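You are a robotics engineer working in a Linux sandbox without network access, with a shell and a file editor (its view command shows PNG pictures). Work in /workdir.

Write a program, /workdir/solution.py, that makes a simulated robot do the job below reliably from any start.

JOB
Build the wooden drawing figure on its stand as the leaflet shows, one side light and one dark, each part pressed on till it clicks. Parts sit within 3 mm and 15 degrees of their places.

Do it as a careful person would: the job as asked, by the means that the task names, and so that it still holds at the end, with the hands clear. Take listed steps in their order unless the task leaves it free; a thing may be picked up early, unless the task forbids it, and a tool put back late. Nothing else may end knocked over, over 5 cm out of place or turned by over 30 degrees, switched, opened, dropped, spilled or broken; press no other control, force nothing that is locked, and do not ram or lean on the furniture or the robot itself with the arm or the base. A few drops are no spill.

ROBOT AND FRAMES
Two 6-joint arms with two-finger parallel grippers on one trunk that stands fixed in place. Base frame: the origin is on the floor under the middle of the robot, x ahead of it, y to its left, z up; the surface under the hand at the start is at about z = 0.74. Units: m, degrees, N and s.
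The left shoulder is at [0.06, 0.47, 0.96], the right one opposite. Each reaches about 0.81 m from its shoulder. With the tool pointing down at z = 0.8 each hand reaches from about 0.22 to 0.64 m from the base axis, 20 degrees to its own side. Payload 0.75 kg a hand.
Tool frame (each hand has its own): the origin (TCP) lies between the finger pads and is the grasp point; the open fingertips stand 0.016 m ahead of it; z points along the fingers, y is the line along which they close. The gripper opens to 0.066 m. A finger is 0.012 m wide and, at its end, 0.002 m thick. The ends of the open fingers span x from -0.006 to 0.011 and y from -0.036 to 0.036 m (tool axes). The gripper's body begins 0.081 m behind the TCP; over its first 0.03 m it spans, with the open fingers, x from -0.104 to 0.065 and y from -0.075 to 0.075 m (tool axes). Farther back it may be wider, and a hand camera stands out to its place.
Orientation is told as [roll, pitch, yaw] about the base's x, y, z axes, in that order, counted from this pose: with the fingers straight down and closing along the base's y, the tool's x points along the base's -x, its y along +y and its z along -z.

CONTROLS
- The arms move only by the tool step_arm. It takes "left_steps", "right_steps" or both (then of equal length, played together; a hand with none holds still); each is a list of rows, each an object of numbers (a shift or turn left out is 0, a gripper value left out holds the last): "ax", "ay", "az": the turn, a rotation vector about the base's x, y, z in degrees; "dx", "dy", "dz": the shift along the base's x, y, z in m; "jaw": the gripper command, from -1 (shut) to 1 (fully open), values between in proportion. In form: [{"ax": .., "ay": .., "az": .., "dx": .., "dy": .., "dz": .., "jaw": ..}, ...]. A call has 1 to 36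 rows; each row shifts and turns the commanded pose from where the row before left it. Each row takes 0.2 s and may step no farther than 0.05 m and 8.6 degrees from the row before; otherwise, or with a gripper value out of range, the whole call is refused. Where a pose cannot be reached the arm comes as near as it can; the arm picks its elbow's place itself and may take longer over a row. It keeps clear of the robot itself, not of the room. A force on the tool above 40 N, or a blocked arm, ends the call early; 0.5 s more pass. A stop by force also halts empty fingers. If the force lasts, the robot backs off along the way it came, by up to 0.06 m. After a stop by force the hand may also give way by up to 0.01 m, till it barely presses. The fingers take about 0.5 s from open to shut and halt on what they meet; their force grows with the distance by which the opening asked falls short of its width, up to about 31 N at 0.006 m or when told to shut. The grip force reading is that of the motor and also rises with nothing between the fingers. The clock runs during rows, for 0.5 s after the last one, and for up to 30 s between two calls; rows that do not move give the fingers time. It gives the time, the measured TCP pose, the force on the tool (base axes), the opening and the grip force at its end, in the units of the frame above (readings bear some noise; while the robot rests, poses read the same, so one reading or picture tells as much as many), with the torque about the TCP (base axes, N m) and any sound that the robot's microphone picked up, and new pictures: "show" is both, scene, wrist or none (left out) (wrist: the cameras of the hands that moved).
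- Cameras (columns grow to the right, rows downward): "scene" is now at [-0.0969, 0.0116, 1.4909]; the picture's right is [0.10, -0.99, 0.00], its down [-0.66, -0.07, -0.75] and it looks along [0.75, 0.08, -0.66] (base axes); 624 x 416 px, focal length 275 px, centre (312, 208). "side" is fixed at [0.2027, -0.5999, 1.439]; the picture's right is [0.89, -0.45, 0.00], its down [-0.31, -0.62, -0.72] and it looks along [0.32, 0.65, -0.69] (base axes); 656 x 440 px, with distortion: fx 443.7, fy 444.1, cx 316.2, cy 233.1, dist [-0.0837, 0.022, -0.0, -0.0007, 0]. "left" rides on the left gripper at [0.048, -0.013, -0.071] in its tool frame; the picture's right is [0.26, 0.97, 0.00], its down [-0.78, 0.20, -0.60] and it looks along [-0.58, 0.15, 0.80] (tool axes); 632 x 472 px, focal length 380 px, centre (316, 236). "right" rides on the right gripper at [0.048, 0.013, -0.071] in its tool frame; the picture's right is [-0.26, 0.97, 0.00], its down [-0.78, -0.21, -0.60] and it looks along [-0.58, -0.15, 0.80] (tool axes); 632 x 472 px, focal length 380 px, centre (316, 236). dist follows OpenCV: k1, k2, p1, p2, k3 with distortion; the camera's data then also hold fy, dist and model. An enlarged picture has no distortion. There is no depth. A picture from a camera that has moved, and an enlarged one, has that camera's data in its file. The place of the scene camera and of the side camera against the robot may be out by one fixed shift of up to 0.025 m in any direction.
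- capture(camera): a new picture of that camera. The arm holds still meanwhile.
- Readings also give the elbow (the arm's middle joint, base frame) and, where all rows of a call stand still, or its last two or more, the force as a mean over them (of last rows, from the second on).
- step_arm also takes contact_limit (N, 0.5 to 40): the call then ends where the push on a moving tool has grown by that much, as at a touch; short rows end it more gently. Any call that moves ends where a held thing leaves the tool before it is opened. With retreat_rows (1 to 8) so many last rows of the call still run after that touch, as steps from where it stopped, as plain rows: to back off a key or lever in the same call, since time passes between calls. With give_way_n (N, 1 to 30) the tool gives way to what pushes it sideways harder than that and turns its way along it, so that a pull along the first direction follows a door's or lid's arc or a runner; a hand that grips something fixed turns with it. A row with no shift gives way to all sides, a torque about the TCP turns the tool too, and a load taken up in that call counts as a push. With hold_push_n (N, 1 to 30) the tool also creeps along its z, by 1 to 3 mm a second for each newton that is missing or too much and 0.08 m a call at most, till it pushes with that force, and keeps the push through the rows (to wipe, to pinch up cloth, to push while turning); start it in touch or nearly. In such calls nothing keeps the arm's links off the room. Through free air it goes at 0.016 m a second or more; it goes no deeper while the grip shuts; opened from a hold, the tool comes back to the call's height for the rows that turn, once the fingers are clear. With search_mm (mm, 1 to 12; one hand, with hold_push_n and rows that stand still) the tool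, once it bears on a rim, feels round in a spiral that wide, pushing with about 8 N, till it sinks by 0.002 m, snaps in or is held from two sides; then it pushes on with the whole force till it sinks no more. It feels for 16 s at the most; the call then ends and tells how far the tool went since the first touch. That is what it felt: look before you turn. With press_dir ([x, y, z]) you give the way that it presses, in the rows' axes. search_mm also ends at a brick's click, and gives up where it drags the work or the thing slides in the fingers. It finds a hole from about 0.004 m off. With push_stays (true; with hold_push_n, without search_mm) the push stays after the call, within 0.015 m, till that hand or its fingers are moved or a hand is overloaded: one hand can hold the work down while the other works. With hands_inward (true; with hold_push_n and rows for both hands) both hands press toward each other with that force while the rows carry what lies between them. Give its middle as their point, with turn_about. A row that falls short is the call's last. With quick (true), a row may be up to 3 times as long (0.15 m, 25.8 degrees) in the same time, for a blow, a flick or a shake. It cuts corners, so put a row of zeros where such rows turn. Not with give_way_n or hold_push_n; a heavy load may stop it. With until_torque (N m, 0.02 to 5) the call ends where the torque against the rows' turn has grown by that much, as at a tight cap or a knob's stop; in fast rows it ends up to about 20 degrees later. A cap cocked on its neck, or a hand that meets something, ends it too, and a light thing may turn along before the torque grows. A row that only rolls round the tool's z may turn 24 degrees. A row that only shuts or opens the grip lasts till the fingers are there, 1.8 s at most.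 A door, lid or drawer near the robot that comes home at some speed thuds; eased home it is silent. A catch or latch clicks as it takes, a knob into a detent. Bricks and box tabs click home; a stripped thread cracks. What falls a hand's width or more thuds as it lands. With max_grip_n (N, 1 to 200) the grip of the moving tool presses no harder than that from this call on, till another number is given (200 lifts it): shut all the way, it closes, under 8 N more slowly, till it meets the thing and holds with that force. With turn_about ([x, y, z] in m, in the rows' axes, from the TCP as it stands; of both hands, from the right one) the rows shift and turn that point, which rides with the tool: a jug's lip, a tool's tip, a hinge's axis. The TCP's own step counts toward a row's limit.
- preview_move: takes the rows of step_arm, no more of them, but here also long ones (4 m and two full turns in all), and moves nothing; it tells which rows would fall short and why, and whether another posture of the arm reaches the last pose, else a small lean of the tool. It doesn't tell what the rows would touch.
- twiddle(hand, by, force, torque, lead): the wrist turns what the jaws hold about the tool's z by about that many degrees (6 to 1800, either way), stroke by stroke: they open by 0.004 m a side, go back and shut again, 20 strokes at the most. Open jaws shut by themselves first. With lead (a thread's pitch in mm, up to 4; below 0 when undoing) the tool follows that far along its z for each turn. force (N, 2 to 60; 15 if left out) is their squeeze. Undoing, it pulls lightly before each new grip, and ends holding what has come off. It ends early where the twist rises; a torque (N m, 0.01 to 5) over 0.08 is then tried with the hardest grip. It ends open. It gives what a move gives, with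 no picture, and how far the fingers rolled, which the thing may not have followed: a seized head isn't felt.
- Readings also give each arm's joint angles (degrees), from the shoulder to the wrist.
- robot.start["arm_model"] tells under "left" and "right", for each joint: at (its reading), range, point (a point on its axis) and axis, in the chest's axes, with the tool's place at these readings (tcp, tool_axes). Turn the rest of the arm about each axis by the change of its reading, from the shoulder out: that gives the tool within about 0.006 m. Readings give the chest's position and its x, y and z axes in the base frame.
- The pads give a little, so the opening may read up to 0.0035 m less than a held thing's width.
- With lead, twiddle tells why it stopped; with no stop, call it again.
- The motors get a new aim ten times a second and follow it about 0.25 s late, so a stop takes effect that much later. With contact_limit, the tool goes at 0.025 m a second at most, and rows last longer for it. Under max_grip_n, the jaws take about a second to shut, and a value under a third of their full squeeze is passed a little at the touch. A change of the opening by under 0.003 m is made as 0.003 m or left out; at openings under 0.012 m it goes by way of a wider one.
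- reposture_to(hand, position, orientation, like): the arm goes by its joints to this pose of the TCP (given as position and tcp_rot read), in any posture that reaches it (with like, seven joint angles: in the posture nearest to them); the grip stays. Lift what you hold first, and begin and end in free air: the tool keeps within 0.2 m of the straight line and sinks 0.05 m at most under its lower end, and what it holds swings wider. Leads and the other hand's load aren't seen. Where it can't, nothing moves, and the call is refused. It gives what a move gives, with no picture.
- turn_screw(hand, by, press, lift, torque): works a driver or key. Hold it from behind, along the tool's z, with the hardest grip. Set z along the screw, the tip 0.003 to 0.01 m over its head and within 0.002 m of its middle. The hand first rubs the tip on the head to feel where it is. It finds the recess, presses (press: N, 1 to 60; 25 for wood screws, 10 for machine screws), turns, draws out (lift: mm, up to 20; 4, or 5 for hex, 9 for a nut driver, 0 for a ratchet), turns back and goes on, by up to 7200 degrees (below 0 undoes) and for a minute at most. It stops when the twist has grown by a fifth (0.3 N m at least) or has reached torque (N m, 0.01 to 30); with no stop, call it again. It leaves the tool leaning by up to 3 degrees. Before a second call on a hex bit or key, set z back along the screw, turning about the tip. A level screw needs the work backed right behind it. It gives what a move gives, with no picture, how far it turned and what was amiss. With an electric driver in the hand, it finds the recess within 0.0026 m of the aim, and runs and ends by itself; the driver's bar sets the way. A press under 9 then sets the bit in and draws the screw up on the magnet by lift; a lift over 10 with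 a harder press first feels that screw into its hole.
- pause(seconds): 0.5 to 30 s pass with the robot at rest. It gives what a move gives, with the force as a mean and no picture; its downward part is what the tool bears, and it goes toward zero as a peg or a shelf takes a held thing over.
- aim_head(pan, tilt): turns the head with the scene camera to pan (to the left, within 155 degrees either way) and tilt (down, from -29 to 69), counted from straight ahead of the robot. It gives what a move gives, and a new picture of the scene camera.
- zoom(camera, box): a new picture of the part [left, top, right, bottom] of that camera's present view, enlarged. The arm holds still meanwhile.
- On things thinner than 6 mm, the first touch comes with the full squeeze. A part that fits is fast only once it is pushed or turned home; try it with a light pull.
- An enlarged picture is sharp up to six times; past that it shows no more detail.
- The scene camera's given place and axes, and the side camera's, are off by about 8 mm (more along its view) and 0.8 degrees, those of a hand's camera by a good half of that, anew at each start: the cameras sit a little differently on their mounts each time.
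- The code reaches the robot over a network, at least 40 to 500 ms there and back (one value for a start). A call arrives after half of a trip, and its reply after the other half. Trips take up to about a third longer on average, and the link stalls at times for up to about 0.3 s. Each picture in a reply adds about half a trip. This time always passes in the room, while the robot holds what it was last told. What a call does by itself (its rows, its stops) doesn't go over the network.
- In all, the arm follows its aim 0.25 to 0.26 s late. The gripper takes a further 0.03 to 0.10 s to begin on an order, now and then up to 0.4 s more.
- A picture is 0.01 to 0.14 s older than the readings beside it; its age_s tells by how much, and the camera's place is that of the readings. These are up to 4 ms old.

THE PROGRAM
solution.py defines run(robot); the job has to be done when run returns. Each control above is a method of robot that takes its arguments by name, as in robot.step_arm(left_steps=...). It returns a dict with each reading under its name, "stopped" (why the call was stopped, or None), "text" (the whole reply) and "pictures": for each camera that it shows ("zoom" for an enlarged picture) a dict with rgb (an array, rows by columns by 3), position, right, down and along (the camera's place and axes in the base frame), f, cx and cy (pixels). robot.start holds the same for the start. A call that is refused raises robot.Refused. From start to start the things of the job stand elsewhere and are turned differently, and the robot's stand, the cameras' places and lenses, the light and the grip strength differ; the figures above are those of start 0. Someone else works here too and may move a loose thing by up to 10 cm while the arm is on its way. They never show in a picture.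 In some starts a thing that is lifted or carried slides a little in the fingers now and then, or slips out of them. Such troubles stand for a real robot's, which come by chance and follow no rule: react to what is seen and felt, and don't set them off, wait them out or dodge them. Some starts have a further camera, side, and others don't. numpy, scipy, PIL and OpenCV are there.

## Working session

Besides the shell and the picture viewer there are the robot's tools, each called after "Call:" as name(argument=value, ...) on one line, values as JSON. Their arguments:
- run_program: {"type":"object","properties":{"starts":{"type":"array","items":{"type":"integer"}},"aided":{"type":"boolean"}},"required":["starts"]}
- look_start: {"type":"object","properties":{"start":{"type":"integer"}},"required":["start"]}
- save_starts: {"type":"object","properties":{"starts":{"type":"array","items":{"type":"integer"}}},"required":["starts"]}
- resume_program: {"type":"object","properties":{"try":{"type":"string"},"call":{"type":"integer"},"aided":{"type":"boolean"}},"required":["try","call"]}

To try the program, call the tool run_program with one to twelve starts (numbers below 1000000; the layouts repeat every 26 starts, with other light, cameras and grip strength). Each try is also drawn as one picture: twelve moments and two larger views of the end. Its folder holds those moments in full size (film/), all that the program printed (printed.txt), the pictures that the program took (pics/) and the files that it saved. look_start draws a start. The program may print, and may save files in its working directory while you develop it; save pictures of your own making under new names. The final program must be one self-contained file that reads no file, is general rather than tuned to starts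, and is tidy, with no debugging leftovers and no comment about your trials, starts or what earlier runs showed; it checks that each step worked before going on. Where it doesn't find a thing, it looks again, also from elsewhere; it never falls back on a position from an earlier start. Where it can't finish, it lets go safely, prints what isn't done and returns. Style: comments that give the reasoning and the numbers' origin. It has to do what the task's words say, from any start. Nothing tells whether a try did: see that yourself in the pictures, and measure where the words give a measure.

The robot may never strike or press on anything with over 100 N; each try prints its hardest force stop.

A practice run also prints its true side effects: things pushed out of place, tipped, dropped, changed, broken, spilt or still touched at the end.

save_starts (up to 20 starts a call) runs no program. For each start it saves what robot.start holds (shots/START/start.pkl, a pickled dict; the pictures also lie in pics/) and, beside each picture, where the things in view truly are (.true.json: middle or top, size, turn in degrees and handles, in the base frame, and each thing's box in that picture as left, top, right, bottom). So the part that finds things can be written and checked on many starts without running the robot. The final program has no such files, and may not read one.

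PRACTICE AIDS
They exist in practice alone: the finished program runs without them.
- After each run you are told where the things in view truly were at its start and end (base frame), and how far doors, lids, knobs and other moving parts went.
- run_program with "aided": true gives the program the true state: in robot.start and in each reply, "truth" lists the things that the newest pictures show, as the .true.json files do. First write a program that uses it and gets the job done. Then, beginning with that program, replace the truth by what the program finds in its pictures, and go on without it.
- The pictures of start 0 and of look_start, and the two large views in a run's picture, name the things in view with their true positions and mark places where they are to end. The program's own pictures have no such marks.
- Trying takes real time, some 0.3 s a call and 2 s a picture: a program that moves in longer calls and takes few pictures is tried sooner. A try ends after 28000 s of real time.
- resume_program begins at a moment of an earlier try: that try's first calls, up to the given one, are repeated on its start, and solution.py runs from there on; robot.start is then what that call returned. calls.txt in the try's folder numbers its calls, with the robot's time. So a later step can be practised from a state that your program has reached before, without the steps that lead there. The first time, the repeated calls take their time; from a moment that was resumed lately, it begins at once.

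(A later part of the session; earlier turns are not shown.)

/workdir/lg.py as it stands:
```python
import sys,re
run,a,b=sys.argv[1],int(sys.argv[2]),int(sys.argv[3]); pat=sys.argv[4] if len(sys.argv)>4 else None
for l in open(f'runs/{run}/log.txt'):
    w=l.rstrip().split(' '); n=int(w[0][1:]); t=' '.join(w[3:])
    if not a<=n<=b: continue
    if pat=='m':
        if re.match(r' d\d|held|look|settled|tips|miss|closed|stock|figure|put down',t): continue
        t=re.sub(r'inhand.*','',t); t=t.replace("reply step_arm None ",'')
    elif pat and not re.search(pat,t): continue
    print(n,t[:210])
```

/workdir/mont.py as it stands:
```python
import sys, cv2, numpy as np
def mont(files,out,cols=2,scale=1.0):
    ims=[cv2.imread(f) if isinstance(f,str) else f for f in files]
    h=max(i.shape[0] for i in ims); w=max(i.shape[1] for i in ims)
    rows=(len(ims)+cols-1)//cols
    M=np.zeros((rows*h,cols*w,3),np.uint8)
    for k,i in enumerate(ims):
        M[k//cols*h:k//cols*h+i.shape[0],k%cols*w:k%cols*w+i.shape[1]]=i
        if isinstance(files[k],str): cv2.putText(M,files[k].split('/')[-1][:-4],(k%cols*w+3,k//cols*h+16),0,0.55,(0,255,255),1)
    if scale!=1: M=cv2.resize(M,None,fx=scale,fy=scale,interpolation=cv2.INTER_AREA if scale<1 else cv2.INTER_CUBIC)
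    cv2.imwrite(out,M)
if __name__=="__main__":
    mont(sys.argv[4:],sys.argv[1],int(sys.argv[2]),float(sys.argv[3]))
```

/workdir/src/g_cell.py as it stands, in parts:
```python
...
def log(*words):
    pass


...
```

```bash
cd /workdir && cat rawv.py; python3 rawv.py runs/032_start35 519 525 left; python3 rawv.py runs/032_start35 631 638 left; python3 mont.py v/a.png 3 0.8 runs/032_start35/d{238,240,282,284,287,290}.jpg
```

```text
import re,sys
t=open(sys.argv[1]+'/raw.txt').read().split('\n#'); a,b_=int(sys.argv[2]),int(sys.argv[3]); s=sys.argv[4]
for b in t:
    m=re.match(r'#?(\d+) (\w+) (.*)',b)
    n=int(m[1])
    if a<=n<=b_:
        g=lambda k: (re.search(k+r': (.*)',b) or ['',''])[1]
        print(n,g('time_s'),m[2][:4],m[3][:62].ljust(62),g(s+'_position'),g(s+'_tcp_rot'),g(s+'_force'),g(s+'_moment'),g(s+'_finger_gap'),g(s+'_joint angles') if len(sys.argv)>5 else '',g('heard'))
519  capt {'camera': 'left'}                                                   
520 881.3 step {'left_steps': ('3 rows', [-0.002, -0.0021, -0.0126], None)}   [0.4691, 0.2978, 0.7572] [6.9, 17.1, 80.9] [-8.9, 3.7, 2.9] [-0.07, -0.1, -0.01] 0.066  
521 883.5 step {'left_steps': ('3 rows', [0, 0, 0], None), 'max_grip_n': 5}   [0.4707, 0.2973, 0.7567] [6.8, 17.1, 80.7] [-0.7, 0.9, 2.1] [0.07, 0.11, -0.02] 0.0578  
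522 885.0 step {'left_steps': ('2 rows', [0, 0, 0], None), 'max_grip_n': 200} [0.469, 0.2965, 0.7571] [7.3, 17.1, 80.8] [-5.6, 1.6, 1.5] [-0.02, -0.14, 0.07] 0.0  
523 886.1 step {'left_steps': ('1 rows', [0, 0, 0], None)}                    [0.4691, 0.2965, 0.7572] [7.3, 17.1, 80.8] [-4.5, 1.0, 0.5] [-0.01, -0.1, 0.05] 0.0  
524 887.8 step {'left_steps': ('1 rows', [0, 0, 0], -0.7272727272727273)}     [0.4684, 0.2967, 0.7575] [7.5, 17.1, 80.8] [-4.9, 1.0, 0.6] [0.02, -0.1, 0.06] 0.01  
525 890.5 step {'left_steps': ('9 rows', [0.0158, 0.0153, 0.0854], None)}     [0.4819, 0.3091, 0.8328] [5.8, 17.4, 80.3] [0.1, 0.2, -6.7] [-0.07, -0.1, -0.01] 0.01  
631  capt {'camera': 'left'}                                                   
632 1056.6 step {'left_steps': ('3 rows', [-0.0003, 0.0008, -0.0127], None)}   [0.4022, 0.3192, 0.762] [-7.3, 32.2, -112.3] [-6.2, 5.8, 5.2] [0.0, 0.15, 0.0] 0.0659  
633 1058.5 step {'left_steps': ('3 rows', [0, 0, 0], None), 'max_grip_n': 5}   [0.4027, 0.3188, 0.7619] [-7.2, 32.2, -112.5] [-6.2, 6.6, 3.8] [-0.06, -0.13, -0.01] 0.0616  
634 1060.4 step {'left_steps': ('2 rows', [0, 0, 0], None), 'max_grip_n': 200} [0.4028, 0.3185, 0.7618] [-7.2, 32.2, -112.4] [-5.4, 5.4, 3.1] [-0.14, 0.06, -0.09] 0.061  
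635 1063.4 step {'left_steps': ('6 rows', [0.0032, -0.0006, 0.0588], None)}    [0.4033, 0.3177, 0.813] [-7.2, 32.1, -112.2] [0.4, -0.3, -1.5] [-0.1, 0.01, 0.0] 0.0  
636 1064.5 step {'left_steps': ('1 rows', [0, 0, 0], None)}                    [0.4033, 0.3177, 0.813] [-7.2, 32.2, -112.2] [0.5, 0.0, -0.6] [-0.12, 0.03, 0.0] 0.0  
637 1065.6 repo {'hand': 'left', 'position': [0.40799329875196344, 0.314427495 [0.4031, 0.3181, 0.8132] [-7.3, 32.2, -112.2] [-4.8, 2.8, 0.9] [-0.13, -0.03, -0.07] 0.0  
638 1066.7 step {'right_steps': ('1 rows', [0, 0, 0], None)}                   [0.403, 0.3182, 0.8134] [-7.4, 32.3, -112.2] [-4.9, 3.2, 0.9] [-0.07, -0.07, -0.03] 0.0  
```

View /workdir/v/a.png

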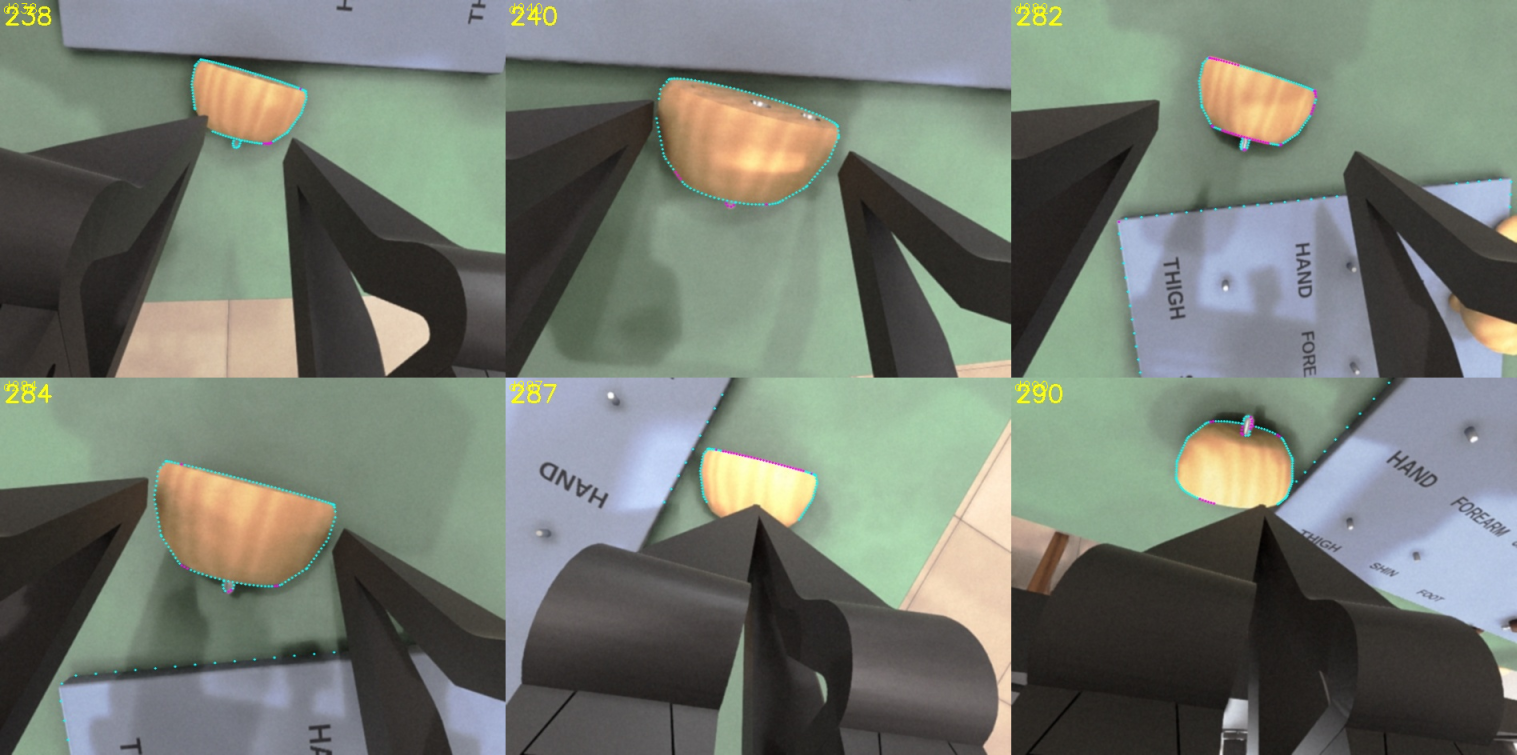

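```bash
cd /workdir && python3 lg.py 032_start30 95 345 m | cut -c1-150; python3 lg.py 032_start30 1003 1018 | cut -c1-190;  python3 lg.py 032_start30 1085 1116 | grep -v '^[0-9]*  d[0-9]' | cut -c1-190; python3 rawv.py runs/032_start30 1110 1116 left j
```

```text
101 STEP dark foot left 9.47 True False [0.0 0.0 0.0] [6.0 0.1 -8.0] [8.0 0.1 6.0]
123 sight [2.0 -25.2 63.9] [0.3 1.2 2.9] 
130 sight [0.2 0.1 11.3] [-0.9 -6.4 -0.8] 
140 sight [0.5 0.1 12.3] [0.1 2.0 -1.2] 
147 sight [1.4 0.3 14.4] [1.2 3.3 -2.9] 
153 sight [-0.5 0.2 13.0] [0.3 2.1 -1.3] 
164 sight [0.4 1.3 12.3] [-0.2 -1.7 0.1] 
170 sight [1.1 0.6 11.5] [-3.3 -4.6 -0.7] 
172 SETBACK the dark foot doesn't find its pin
196 check d076 st:0.80 lifo:0.37
196 STEP dark foot left 12.50 True False [0.0 0.0 0.0] [7.0 0.1 -7.2] [-7.2 -0.1 -7.0]
198 STEP dark foot left 13.45 True False [0.0 0.0 0.0] [6.0 0.0 -8.0] [8.0 0.1 6.0]
220 sight [-0.5 -26.7 58.1] [0.9 0.6 -0.8] 
227 sight [0.4 2.8 11.8] [-1.1 -7.6 3.1] 
232 sight [0.5 -0.3 12.6] [-0.9 1.8 0.4] 
239 sight [1.6 -0.8 14.0] [0.3 5.3 -2.2] 
244 sight [1.1 -0.3 13.9] [1.1 4.4 -3.0] 
250 sight [-0.3 -0.3 12.1] [0.3 -0.2 -0.5] 
261 sight [0.3 0.3 12.8] [0.2 0.1 -0.1] 
269 SETBACK the dark foot doesn't find its pin
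291 check d116 st:0.80 lifo:0.39
291 STEP dark foot left 7.68 False False [0.0 0.0 0.0] [-0.0 -0.0 -10.0] [-5.0 -8.7 0.0]
314 STEP dark foot left 6.92 True False [0.0 0.0 0.0] [7.7 0.1 -6.4] [-6.4 -0.1 -7.7]
333 sight [0.1 -29.8 54.0] [-0.7 -0.3 -1.7] 
340 sight [0.9 0.3 15.4] [0.2 0.1 1.6] 
1004 BUILT dark forearm 0 [-0.0 -0.0 0.0]
1004 STEP light hand left 5.01 True False [5.3 -6.6 0.0] [8.8 0.2 -4.7] [-4.7 -0.2 -8.8]
1007 look left d442 liha:0.93 bo:0.92 [-0.4 2.9 -3.4] [-0.9 -1.6 -0.9]
1010 look left d443 liha:0.95 bo:0.89 [-0.6 2.9 -3.8] [-0.8 -1.5 -0.9]
1012 look left d444 liha:0.92 bo:0.86 [-0.3 2.9 -4.0] [-0.8 -1.6 -0.9]
1014 miss [1.8 -0.4 -0.6] [-0.2 -0.3 0.2] tips -0.17 [2.6 -5.0 5.0 0.5 -2.8 3.4]
1016 closed 7.90 16.83
1016 SETBACK the fingers closed to 8 mm on the light hand, not to 17
1086 sight [0.2 0.1 1.7] [0.0 2.0 -3.1] inhand [0.1 -0.1 -0.3] [-0.3 -0.0 -0.1] off [-4.6 0.6 -0.7] [-3.5 0.1 -1.3] site [461.2 74.8 752.4] [-0.5 0.0 -88.8]
1086 tips -5.76
1087 push 3 [1.5 0.7 1.7] [-3.2 5.7 7.2] 16.90
1088 reply step_arm None ['heard: snap']
1088 push 6 [1.6 0.7 0.3] [-2.5 3.3 9.1] 16.80
1089 eased [1.6 0.7 0.4] [-4.7 8.5 0.8]
1093 BUILT light hand 0 [-0.0 0.0 -3.0]
1093 STEP dark hand left 28.75 False True [0.0 0.0 0.0] [5.0 -3.7 -7.8] [5.8 -5.3 6.2]
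1097 look left d485 st:0.72 daha:0.89 bo:0.89 [2.5 1.4 3.7] [0.3 0.6 -1.1]
1100 look left d486 daha:0.92 bo:0.83 [1.1 1.6 4.1] [-0.2 0.4 -1.2]
1102 look left d487 daha:0.90 bo:0.83 [1.0 1.7 4.1] [-0.3 0.5 -1.3]
1105 miss [1.9 -3.0 1.0] [0.4 0.4 -0.1] tips 1.38 [2.0 -5.0 5.0 2.6 -0.8 -0.3]
1107 closed 36.00 34.98
1109 held d488 daha:0.89 [0.4 0.3 -0.7] [1.4 -0.9 1.0] 36.00 1
1112 look left d489 bo:0.84 [-7.1 -2.6 3.4] [-2.0 1.8 -1.1]
1114 look left d490 bo:0.81 [-7.1 -2.6 3.4] [-2.0 1.8 -1.1]
1115 reply step_arm None ['left hand out of reach, approached as far as the arm can: row 3 (row 3: joint 2 at its end (1 is at the shoulder); short by 0.007 m and 0.0 degrees)']
1115 SETBACK the left arm was stopped (out of reach)
1110 1489.1 step {'left_steps': ('36 rows', [-0.2093, 0.0729, 0.3557], None)}   [0.4102, 0.1681, 1.1825] [2.0, -59.0, -23.8] [8.3, -7.3, 5.7] [0.13, 0.15, 0.04] 0.036 [51.4, -10.0, 0.0, 96.2, -37.3, 45.0, 43.6] 
1111 1496.8 step {'left_steps': ('36 rows', [0.0026, -0.3086, -0.3852], None)}  [0.4018, -0.1366, 0.7976] [-4.6, 36.6, 136.9] [-2.3, 3.3, 3.3] [0.18, 0.08, 0.0] 0.036 [65.6, 66.0, 0.0, 37.5, -24.7, 46.3, -143.6] 
1112  capt {'camera': 'left'}                                                   
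1113 1498.5 step {'left_steps': ('3 rows', [0.002, -0.0044, -0.0203], None)}    [0.4031, -0.1394, 0.7739] [-4.4, 36.9, 137.2] [-7.0, 16.0, 4.5] [0.14, 0.09, 0.0] 0.036 [65.6, 69.6, 0.0, 35.0, -25.3, 45.0, -142.7] 
1114  capt {'camera': 'left'}                                                   
1115 1499.8 step {'left_steps': ('3 rows', [0.0017, -0.0017, -0.0115], None)}   [0.4044, -0.1425, 0.7707] [-4.0, 37.7, 137.1] [2.0, -4.4, 1.8] [0.17, 0.13, -0.01] 0.036 [65.6, 70.5, 0.0, 34.1, -25.6, 44.1, -142.4] 
1116 1500.5 step {'left_steps': ('1 rows', [0, 0, 0], None)}                    [0.4045, -0.1424, 0.7705] [-4.1, 37.7, 137.1] [1.0, -4.3, 1.8] [0.13, 0.1, -0.02] 0.036 [65.5, 70.5, 0.0, 34.1, -25.6, 44.1, -142.4] 
```

```bash
cd /workdir && python3 lg.py 032_start30 120 172 | cut -c1-200; python3 rawv.py runs/032_start30 123 172 left j | grep step | cut -c1-20,75-240
```

```text
120 look right d043 st:0.71 lith:0.79 daupar:0.78 dafa:0.70 liupar:0.89 hi:0.87 daha:0.85 lifo:0.66 [12.8 4.1 6.6] [-2.2 -0.9 0.3]
121 held d044 dafo:0.74 [-0.0 -0.0 -0.0] [0.0 -0.2 -0.1] 16.60 1
123  d045 st:0.52 lifo:0.39 dafo:0.80
123  d046 st:0.52 lifo:0.39 dafo:0.80
123  d047 st:0.52 lifo:0.39 dafo:0.80
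123 sight [2.0 -25.2 63.9] [0.3 1.2 2.9] inhand [-0.1 -0.0 0.0] [-0.1 0.5 -0.1] off [-3.6 -0.9 1.6] [3.7 0.7 -3.4] site [465.0 76.9 750.5] [0.1 -0.1 -90.2]
128 held d048 dafo:0.69 [0.0 0.0 0.0] [-0.1 -0.3 0.0] 16.60 1
130  d049 st:0.76 lifo:0.12 dafo:0.69
130  d050 st:0.76 lifo:0.12 dafo:0.69
130  d051 st:0.76 lifo:0.12 dafo:0.69
130 sight [0.2 0.1 11.3] [-0.9 -6.4 -0.8] inhand [0.0 0.3 0.9] [0.0 -1.5 0.5] off [-4.5 1.5 0.9] [-1.9 2.2 -7.1] site [464.5 76.8 750.5] [0.2 -0.1 -90.1]
137 settled True
138 held d052 dafo:0.69 [0.0 0.0 0.0] [0.1 -0.3 0.1] 16.60 1
140  d053 st:0.81 lifo:0.16 dafo:0.70
140  d054 st:0.81 lifo:0.16 dafo:0.70
140  d055 st:0.81 lifo:0.16 dafo:0.70
140 sight [0.5 0.1 12.3] [0.1 2.0 -1.2] inhand [0.2 -0.2 -1.2] [0.9 1.0 0.2] off [-4.4 0.1 -0.1] [-2.0 1.7 -5.2] site [464.0 76.8 750.5] [0.2 -0.1 -89.9]
144 settled True
145 held d056 dafo:0.71 [0.0 0.1 0.2] [-0.6 -0.5 -0.1] 16.60 1
147  d057 st:0.86 lifo:0.32 dafo:0.62
147  d058 st:0.86 lifo:0.32 dafo:0.62
147  d059 st:0.86 lifo:0.32 dafo:0.62
147 sight [1.4 0.3 14.4] [1.2 3.3 -2.9] inhand [0.5 -0.7 -2.4] [1.2 2.9 0.7] off [-4.0 -1.8 -0.7] [-1.7 0.7 -2.0] site [463.8 76.6 750.5] [0.1 -0.1 -89.5]
150 settled True
151 held d060 dafo:0.54 [0.0 -0.0 -0.1] [-0.2 -0.5 0.1] 16.60 2
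153  d061 st:0.87 lifo:0.44 dafo:0.64
153  d062 st:0.87 lifo:0.44 dafo:0.64
153  d063 st:0.87 lifo:0.44 dafo:0.64
153 sight [-0.5 0.2 13.0] [0.3 2.1 -1.3] inhand [-0.1 -0.1 -0.2] [1.6 1.3 0.8] off [-3.9 -1.6 -0.3] [-2.1 0.3 -1.2] site [464.1 76.6 750.5] [0.1 -0.2 -89.4]
161 settled False
162 held d064 dafo:0.69 [-0.3 0.8 2.2] [-3.0 -4.8 -1.3] 16.60 2
164  d065 st:0.89 lifo:0.43 dafo:0.60
164  d066 st:0.89 lifo:0.43 dafo:0.60
164  d067 st:0.89 lifo:0.43 dafo:0.60
164 sight [0.4 1.3 12.3] [-0.2 -1.7 0.1] inhand [-0.1 -0.5 -1.8] [1.7 4.8 0.2] off [-3.3 -1.6 -0.4] [-2.2 0.2 -1.3] site [464.4 76.6 750.5] [0.1 -0.2 -89.5]
167 settled True
168 held d068 dafo:0.72 [-0.2 0.7 2.0] [-2.7 -4.9 -0.8] 16.60 2
170  d069 st:0.89 lifo:0.43 dafo:0.48
170  d070 st:0.89 lifo:0.43 dafo:0.48
170  d071 st:0.89 lifo:0.43 dafo:0.48
170 sight [1.1 0.6 11.5] [-3.3 -4.6 -0.7] inhand [0.1 -0.3 -0.9] [-0.0 2.0 -0.4] off [-3.1 -1.4 0.0] [-2.3 0.0 -1.4] site [464.6 76.5 750.5] [0.1 -0.2 -89.5]
172 settled True
172 SETBACK the dark foot doesn't find its pin
124 239.8 step {'lef    [0.448, 0.0567, 0.8124] [-3.0, 37.8, 172.3] [-2.9, 4.4, 3.5] [0.09, 0.06, 0.01] 0.0166 [56.9, 41.4, 0.0, 84.5, -49.4, 41.0, -95.1] 
125 241.0 step {'lef    [0.4462, 0.0589, 0.7996] [-2.7, 37.6, 172.5] [1.3, -2.6, 4.4] [0.14, 0.09, 0.02] 0.0166 [56.9, 42.4, 0.0, 85.4, -50.7, 39.6, -93.1] 
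126 242.0 step {'lef    [0.4464, 0.0601, 0.7947] [-3.4, 37.1, 172.4] [-8.0, 10.4, 3.5] [-0.11, -0.08, -0.03] 0.0166 [56.8, 43.1, 0.0, 85.0, -50.2, 40.1, -93.5] 
127 242.9 step {'lef}   [0.4482, 0.0579, 0.7957] [-3.0, 37.3, 173.0] [-6.0, 10.3, 3.4] [0.0, -0.05, -0.05] 0.0166 [56.8, 43.4, 0.0, 84.1, -50.0, 40.4, -93.5] 
131 245.3 step {'lef}   [0.4464, 0.0563, 0.7974] [-10.8, 36.8, 168.8] [-5.1, 9.8, 2.7] [-0.11, 0.0, 0.0] 0.0166 [58.3, 45.8, 0.0, 79.2, -48.6, 48.3, -97.9] 
132 246.3 step {'lef    [0.4488, 0.0569, 0.7964] [-10.9, 36.9, 169.1] [-6.9, 10.6, 3.5] [-0.05, -0.01, -0.05] 0.0166 [58.1, 46.2, 0.0, 78.7, -48.6, 48.4, -97.9] 
133 247.3 step {'lef    [0.4492, 0.0563, 0.7957] [-10.9, 36.9, 169.1] [-5.7, 11.4, 3.6] [-0.11, -0.02, -0.02] 0.0166 [58.1, 46.4, 0.0, 78.4, -48.6, 48.5, -97.9] 
134 248.4 step {'lef    [0.4495, 0.0544, 0.7975] [-10.7, 37.3, 169.1] [6.8, -9.9, -6.2] [-0.01, 0.05, 0.08] 0.0166 [58.2, 46.3, 0.0, 78.3, -48.9, 48.4, -97.7] 
135 249.4 step {'lef    [0.4486, 0.056, 0.7965] [-10.8, 37.1, 169.0] [6.7, -10.7, -6.0] [-0.02, -0.04, -0.02] 0.0166 [58.2, 46.2, 0.0, 78.8, -49.0, 48.3, -97.6] 
136 250.4 step {'lef}   [0.448, 0.0557, 0.7977] [-10.7, 37.2, 169.1] [6.6, -9.7, -5.8] [0.02, 0.04, 0.11] 0.0166 [58.3, 46.0, 0.0, 78.8, -48.9, 48.3, -97.6] 
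137 251.6 step {'lef    [0.4484, 0.0557, 0.797] [-10.9, 37.2, 169.0] [-6.6, 11.0, 3.1] [-0.13, -0.05, -0.02] 0.0166 [58.3, 46.2, 0.0, 78.7, -49.1, 48.4, -97.5] 
141 253.7 step {'lef    [0.4465, 0.057, 0.7989] [-8.4, 37.3, 171.9] [7.6, -13.1, -5.8] [0.09, 0.06, 0.04] 0.0166 [58.2, 45.3, 0.0, 79.8, -48.7, 47.6, -95.3] 
142 254.9 step {'lef}   [0.4477, 0.055, 0.7967] [-8.2, 37.4, 172.1] [-7.8, 10.4, 3.6] [-0.17, 0.0, 0.05] 0.0166 [58.2, 45.8, 0.0, 79.3, -48.7, 47.4, -95.2] 
143 256.0 step {'lef    [0.4479, 0.0564, 0.7962] [-8.4, 37.1, 172.1] [4.7, -9.6, -5.4] [0.07, -0.06, 0.13] 0.0166 [58.0, 45.8, 0.0, 79.2, -48.4, 47.5, -95.6] 
144 257.0 step {'lef    [0.4489, 0.0561, 0.7974] [-8.6, 37.3, 171.6] [1.4, -3.1, -5.3] [-0.03, 0.08, -0.06] 0.0166 [58.0, 45.8, 0.0, 79.2, -48.8, 47.5, -95.7] 
148 259.3 step {'lef}   [0.4482, 0.0584, 0.797] [-4.7, 36.3, 176.7] [7.5, -12.1, -6.8] [0.18, -0.04, -0.08] 0.0166 [57.4, 45.1, 0.0, 80.0, -46.7, 46.3, -93.7] 
149 260.4 step {'lef}   [0.4497, 0.056, 0.796] [-4.3, 36.5, 177.0] [-8.7, 11.5, 3.8] [-0.14, -0.05, -0.02] 0.0166 [57.4, 45.5, 0.0, 79.4, -46.7, 46.2, -93.5] 
150 261.6 step {'lef    [0.4493, 0.0577, 0.7956] [-4.7, 36.5, 176.5] [7.3, -12.7, -5.7] [0.12, 0.09, 0.05] 0.0166 [57.3, 45.3, 0.0, 79.9, -47.1, 46.1, -93.6] 
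154 263.6 step {'lef    [0.4486, 0.0585, 0.7971] [-2.1, 36.2, 179.2] [7.2, -12.1, -6.3] [0.16, -0.06, -0.07] 0.0166 [57.0, 44.5, 0.0, 80.9, -46.6, 44.8, -91.8] 
155 264.7 step {'lef)}  [0.4497, 0.0564, 0.7957] [-2.0, 36.3, 179.3] [-7.4, 10.7, 3.4] [-0.05, 0.0, 0.11] 0.0166 [57.0, 45.0, 0.0, 80.3, -46.6, 44.8, -91.9] 
156 265.9 step {'lef    [0.4498, 0.0564, 0.796] [-2.1, 36.3, 179.0] [7.7, -11.8, -6.2] [-0.04, 0.1, -0.04] 0.0166 [57.0, 45.0, 0.0, 80.3, -46.6, 44.8, -92.1] 
157 266.9 step {'lef}   [0.4494, 0.0591, 0.7951] [-2.6, 36.3, 179.0] [0.1, -1.5, -1.3] [-0.05, 0.0, -0.12] 0.0166 [57.0, 45.0, 0.0, 80.6, -46.9, 45.0, -91.8] 
158 267.9 step {'lef)}  [0.4494, 0.0559, 0.7952] [-2.2, 36.5, 179.0] [-6.2, 11.3, 4.5] [-0.06, -0.04, -0.09] 0.0166 [57.2, 45.1, 0.0, 80.2, -46.9, 44.9, -91.7] 
159 269.0 step {'lef    [0.4491, 0.0567, 0.7951] [-2.3, 36.2, 179.0] [7.0, -13.0, -6.8] [0.08, 0.0, 0.14] 0.0166 [57.1, 45.1, 0.0, 80.3, -46.6, 44.9, -92.1] 
160 270.0 step {'lef    [0.4494, 0.0568, 0.7953] [-2.3, 36.2, 178.9] [1.5, -4.2, -5.2] [0.18, -0.07, -0.1] 0.0166 [57.1, 45.0, 0.0, 80.3, -46.5, 44.9, -92.1] 
161 271.0 step {'lef    [0.4503, 0.0573, 0.7957] [-2.2, 36.2, 179.1] [-2.0, 1.3, -1.7] [-0.02, -0.07, -0.17] 0.0166 [57.0, 45.0, 0.0, 80.3, -46.5, 44.9, -92.2] 
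165 272.8 step {'lef    [0.4504, 0.0568, 0.7958] [-2.0, 36.2, 179.1] [5.2, -7.7, -2.6] [0.07, 0.04, 0.03] 0.0166 [56.9, 45.0, 0.0, 80.3, -46.5, 44.7, -92.2] 
166 273.8 step {'lef    [0.4499, 0.0585, 0.7953] [-2.4, 36.3, 178.9] [9.0, -12.1, -6.2] [0.0, 0.06, -0.01] 0.0166 [56.9, 44.9, 0.0, 80.6, -46.8, 44.8, -92.0] 
167 274.7 step {'lef}   [0.4495, 0.0576, 0.796] [-2.3, 36.3, 178.9] [4.5, -5.4, -5.8] [-0.09, -0.06, -0.11] 0.0166 [57.1, 44.8, 0.0, 80.6, -46.8, 44.8, -91.9] 
171 277.3 step {'lef    [0.4471, 0.0586, 0.7991] [-8.3, 39.3, 176.1] [-6.5, 11.0, 3.5] [-0.1, 0.08, -0.03] 0.0166 [58.9, 46.4, 0.0, 78.6, -50.8, 50.5, -89.9] 
172 278.3 step {'lef}   [0.448, 0.0572, 0.7963] [-8.5, 39.4, 176.0] [-7.4, 11.0, 3.9] [0.12, 0.07, 0.12] 0.0166 [59.0, 47.0, 0.0, 78.1, -50.9, 50.5, -90.0] 
```

```bash
cd /workdir && python3 mont.py v/a.png 3 0.8 runs/032_start30/d{045,046,047,049,050,051,069,070,071}.jpg
```

```text
(no output)
```

View /workdir/v/a.png

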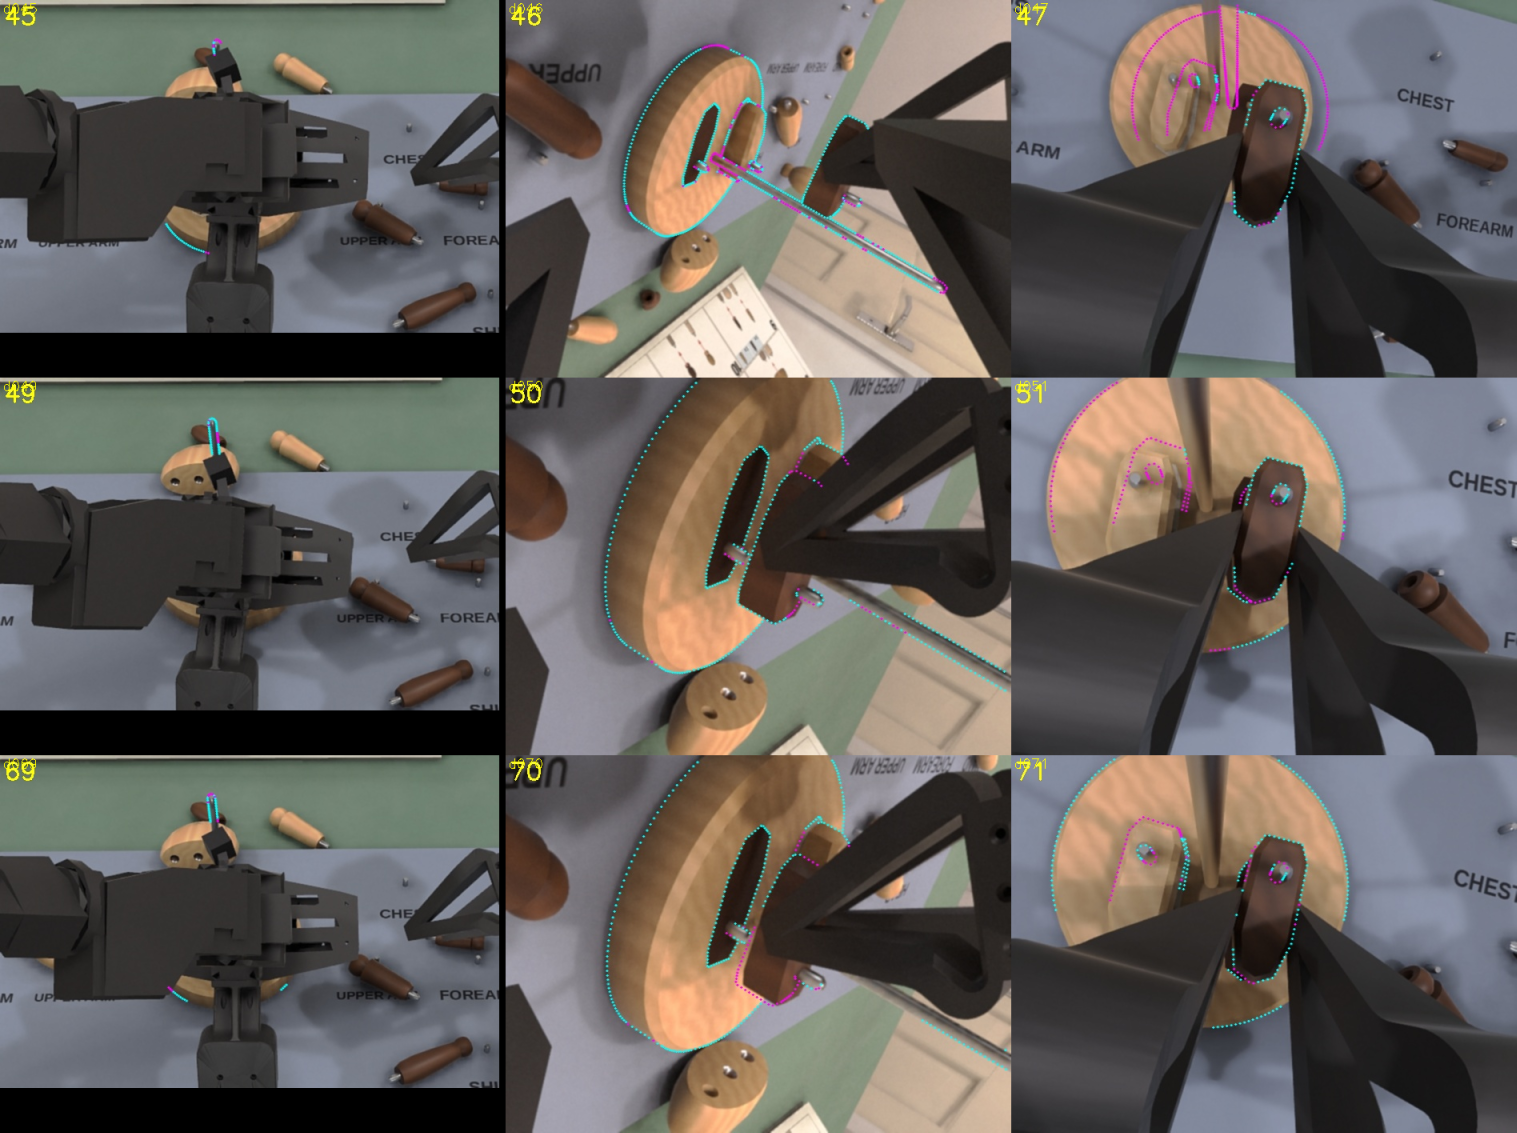

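```bash
cd /workdir && cat > t9.py <<'E'
import re,glob,sys
rows=[]
for f in sorted(sum([glob.glob(p+'/log.txt') for p in sys.argv[1:]],[])):
    L=[l.rstrip().split(' ',3) for l in open(f)]
    name=None; last=None; n=0; c0=0
    for i,(c,_,_,t) in enumerate(w for w in L if len(w)==4):
        if t.startswith('STEP'): name=re.match(r'STEP (.*?) (left|right)',t).group(0)[5:]; n=0; c0=int(c[1:])
        if t.startswith('sight'):
            s=re.sub(r' inhand.*','',t[6:])
            if last and last[0]=='down': print(f[5:16],c,name.ljust(22),'n',n,'calls',int(c[1:])-c0,'pre',pre.ljust(34),'dip',dip.ljust(17),'down',last[1].ljust(17),'post',s)
            n+=1; last=('sight',s)
        if t.startswith('dip'): pre=last[1]; dip=re.match(r'dip (\[.*?\])',t)[1]
        if t.startswith('down'): last=('down',re.match(r'down (\[.*?\])',t)[1])
E
python3 t9.py 'runs/031*' 'runs/032*'
```

```text
031_start4/ c87 light foot left        n 3 calls 37 pre [1.6 1.3 12.7] [-0.3 1.0 -3.1]     dip [0.3 0.1 6.5]     down [0.6 0.0 1.7]     post [0.4 -0.7 1.4] [-1.1 2.2 -1.3]
031_start4/ c201 dark foot right        n 5 calls 48 pre [-1.5 1.1 12.5] [-0.4 0.7 0.5]     dip [-1.3 -0.0 7.8]   down [-2.2 0.9 7.6]    post [-2.2 2.0 7.8] [0.4 -0.5 0.7]
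031_start4/ c220 dark foot right        n 9 calls 67 pre [-1.5 0.5 12.3] [-0.4 0.7 1.2]     dip [-0.3 -0.3 6.7]   down [-0.4 -0.2 6.6]   post [-0.7 -0.5 6.7] [-0.2 -0.9 1.6]
031_start4/ c359 light shin left        n 3 calls 38 pre [-0.0 0.9 11.5] [0.6 -0.3 -0.9]    dip [0.2 0.3 6.4]     down [1.0 0.6 1.7]     post [0.4 0.3 1.4] [-0.0 -0.2 -1.6]
031_start9/ c156 light foot left        n 6 calls 64 pre [0.9 0.8 11.6] [1.1 -1.5 -1.1]     dip [-0.8 0.8 7.3]    down [0.8 0.4 0.7]     post [0.9 -0.7 1.2] [0.3 -0.9 0.3]
031_start9/ c231 dark foot right        n 4 calls 43 pre [-1.7 0.8 12.6] [-0.0 -0.4 -0.1]   dip [0.9 0.0 6.3]     down [0.6 -0.3 1.1]    post [-1.4 -3.4 1.5] [3.4 1.4 0.5]
031_start9/ c301 light shin left        n 3 calls 38 pre [1.2 0.9 12.0] [0.9 0.2 0.7]       dip [-0.3 0.1 6.4]    down [-0.0 0.0 1.6]    post [-0.5 0.5 1.4] [0.7 1.8 0.5]
031_start9/ c349 dark shin right        n 4 calls 42 pre [-0.8 1.0 12.2] [-0.2 0.2 0.1]     dip [0.1 -0.2 5.8]    down [-0.4 0.1 0.9]    post [0.1 0.4 1.4] [-0.9 -0.5 0.6]
031_start9/ c393 light thigh left       n 3 calls 38 pre [0.8 0.9 14.3] [0.2 -0.5 -4.9]     dip [-0.6 -0.6 4.2]   down [-0.3 -0.1 1.0]   post [0.5 0.1 1.1] [-0.6 -0.0 3.8]
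031_start9/ c439 dark thigh right       n 3 calls 40 pre [-0.1 0.6 13.8] [-0.1 0.1 0.4]     dip [0.9 -0.4 7.8]    down [0.8 -0.3 1.5]    post [0.3 -0.4 1.8] [-0.8 -0.0 0.2]
031_start9/ c490 hips left              n 4 calls 45 pre [0.2 0.1 13.9] [-0.1 0.1 0.2]      dip [-0.2 0.1 8.7]    down [0.1 0.4 1.4]     post [0.1 0.2 1.8] [1.0 0.8 1.4]
031_start9/ c569 chest right            n 3 calls 46 pre [-0.5 0.4 11.6] [1.3 1.0 0.5]      dip [-0.4 0.5 5.5]    down [-0.1 0.3 0.9]    post [0.2 0.4 1.0] [0.4 0.0 0.6]
031_start9/ c624 head left              n 4 calls 49 pre [-0.1 -0.8 12.0] [0.5 0.6 1.3]     dip [-0.5 -0.0 7.4]   down [-0.2 0.4 3.4]    post [0.4 0.4 3.6] [0.4 0.8 1.0]
032_start30 c61 light foot left        n 2 calls 30 pre [1.1 0.6 12.9] [-0.7 -0.7 -3.5]    dip [-0.7 -0.4 7.5]   down [0.2 -0.5 1.3]    post [-0.0 -0.6 1.2] [-1.6 1.9 -2.9]
032_start30 c351 dark foot left         n 3 calls 37 pre [1.2 0.8 13.2] [-0.2 -0.4 2.0]     dip [-0.4 0.3 6.9]    down [-0.3 0.1 1.4]    post [-0.1 -0.3 1.1] [-0.9 0.4 2.2]
032_start30 c432 light shin left        n 4 calls 50 pre [0.9 0.8 13.5] [-0.3 0.2 -0.2]     dip [0.7 0.0 7.2]     down [0.7 0.6 2.2]     post [0.0 0.0 1.8] [-1.2 0.9 -0.6]
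032_start30 c487 dark shin right        n 4 calls 48 pre [-1.5 1.2 13.1] [0.2 0.2 0.4]      dip [1.3 -1.1 3.4]    down [0.4 -0.3 0.7]    post [0.2 0.2 1.6] [-0.7 -1.7 0.9]
032_start30 c547 light thigh left       n 4 calls 53 pre [0.5 1.2 14.1] [-0.3 -0.2 1.0]     dip [0.1 -0.5 5.7]    down [0.4 0.6 0.9]     post [-0.2 -0.2 1.0] [-1.3 0.5 0.3]
032_start30 c595 dark thigh right       n 3 calls 41 pre [-0.4 0.8 11.4] [0.0 -0.2 -1.3]    dip [1.2 -0.9 3.9]    down [0.1 0.2 0.4]     post [-0.5 0.3 1.2] [-0.7 -0.5 -1.6]
032_start30 c664 hips left              n 3 calls 40 pre [0.7 -0.0 13.8] [-0.0 0.2 -0.3]    dip [0.7 -0.1 7.3]    down [-0.1 0.0 1.7]    post [0.2 -0.3 1.7] [-0.2 1.4 -0.2]
032_start30 c725 chest right            n 2 calls 32 pre [-0.8 0.1 12.7] [-1.0 -0.1 0.7]    dip [0.5 -0.7 5.9]    down [0.7 -1.1 3.1]    post [0.5 -0.3 2.6] [-1.8 -0.7 1.1]
032_start30 c767 head left              n 2 calls 36 pre [-0.5 0.2 14.0] [0.8 0.8 -0.2]     dip [0.6 1.3 6.0]     down [0.7 1.2 1.5]     post [0.3 0.3 1.8] [-0.4 1.1 0.3]
032_start30 c841 light upper arm left   n 7 calls 67 pre [-0.5 -0.5 12.2] [0.1 0.6 0.4]     dip [0.2 0.8 4.0]     down [1.0 1.0 1.6]     post [0.6 -0.1 1.0] [-1.6 0.8 0.4]
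032_start30 c898 dark upper arm right   n 4 calls 50 pre [0.4 -0.1 12.6] [-1.4 -0.6 0.6]    dip [-0.1 0.4 5.3]    down [-0.5 -0.1 0.7]   post [-0.4 -0.2 1.3] [-2.7 -1.7 1.4]
032_start30 c948 light forearm left     n 4 calls 43 pre [-0.4 -1.7 12.8] [-0.5 0.5 0.4]    dip [0.9 0.2 4.9]     down [0.7 -0.1 1.0]    post [0.3 -0.3 1.1] [-1.9 0.7 0.7]
032_start30 c997 dark forearm right     n 3 calls 42 pre [0.3 -0.6 12.8] [-1.1 -0.3 0.6]    dip [0.2 0.6 2.4]     down [0.3 0.7 1.2]     post [-0.2 0.1 1.3] [-2.2 -0.7 0.2]
032_start30 c1086 light hand left        n 7 calls 58 pre [-2.0 -0.5 12.2] [0.3 1.0 -2.7]    dip [0.9 0.9 4.3]     down [1.5 1.0 2.1]     post [0.2 0.1 1.7] [0.0 2.0 -3.1]
032_start30 c1181 dark hand left         n 4 calls 44 pre [-0.3 -0.7 10.4] [-0.1 1.3 1.7]    dip [1.1 0.1 2.6]     down [0.3 -0.0 1.8]    post [0.3 -0.4 2.3] [-0.4 1.8 1.7]
032_start35 c91 light foot left        n 3 calls 36 pre [1.1 1.2 13.1] [0.5 -1.9 -1.2]     dip [0.3 0.3 6.6]     down [0.4 0.0 1.2]     post [0.6 -0.3 1.2] [-0.3 -0.8 -0.2]
032_start35 c170 dark foot right        n 4 calls 42 pre [-1.1 0.9 13.4] [-1.1 0.7 0.2]     dip [-0.6 0.1 7.4]    down [-0.7 0.2 7.3]    post [-0.3 0.3 7.5] [-0.3 -0.4 -1.4]
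032_start35 c181 dark foot right        n 6 calls 53 pre [-2.9 1.3 15.4] [-0.3 0.5 0.5]     dip [-0.5 -0.1 6.6]   down [-0.6 -0.1 6.4]   post [-0.4 -0.4 6.7] [-0.1 -1.0 -0.4]
032_start35 c249 light shin left        n 4 calls 40 pre [1.5 1.2 13.9] [-0.7 0.1 2.2]      dip [-0.9 -0.3 5.7]   down [1.5 1.2 4.6]     post [0.9 0.9 5.1] [-2.1 3.9 1.5]
032_start35 c261 light shin left        n 6 calls 52 pre [1.2 2.0 14.1] [-0.3 -0.1 0.8]     dip [-1.2 0.6 6.1]    down [2.1 0.9 4.7]     post [0.4 0.8 5.1] [-1.2 5.1 0.3]
032_start35 c315 dark shin right        n 3 calls 44 pre [-1.0 0.9 13.3] [-0.6 0.1 -0.1]    dip [1.1 1.3 7.0]     down [-1.3 1.8 6.4]    post [-0.1 1.5 6.6] [-2.4 -4.3 0.5]
032_start35 c326 dark shin right        n 5 calls 55 pre [-1.3 2.0 15.2] [0.0 -0.5 -0.6]    dip [0.3 0.5 6.4]     down [-1.8 1.1 5.0]    post [0.1 0.7 5.7] [-2.4 -5.2 0.5]
032_start35 c461 light thigh left       n 3 calls 41 pre [0.1 1.5 10.7] [-0.9 0.2 4.3]      dip [-2.0 0.6 5.3]    down [1.4 1.1 4.9]     post [0.5 0.6 5.3] [-1.3 3.3 4.2]
032_start35 c504 dark thigh right       n 3 calls 37 pre [-0.8 1.0 12.0] [-0.0 -0.1 -1.7]   dip [0.2 -0.7 5.2]    down [-0.1 -0.2 0.5]   post [-0.3 0.1 1.4] [-1.1 -0.4 -1.9]
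```

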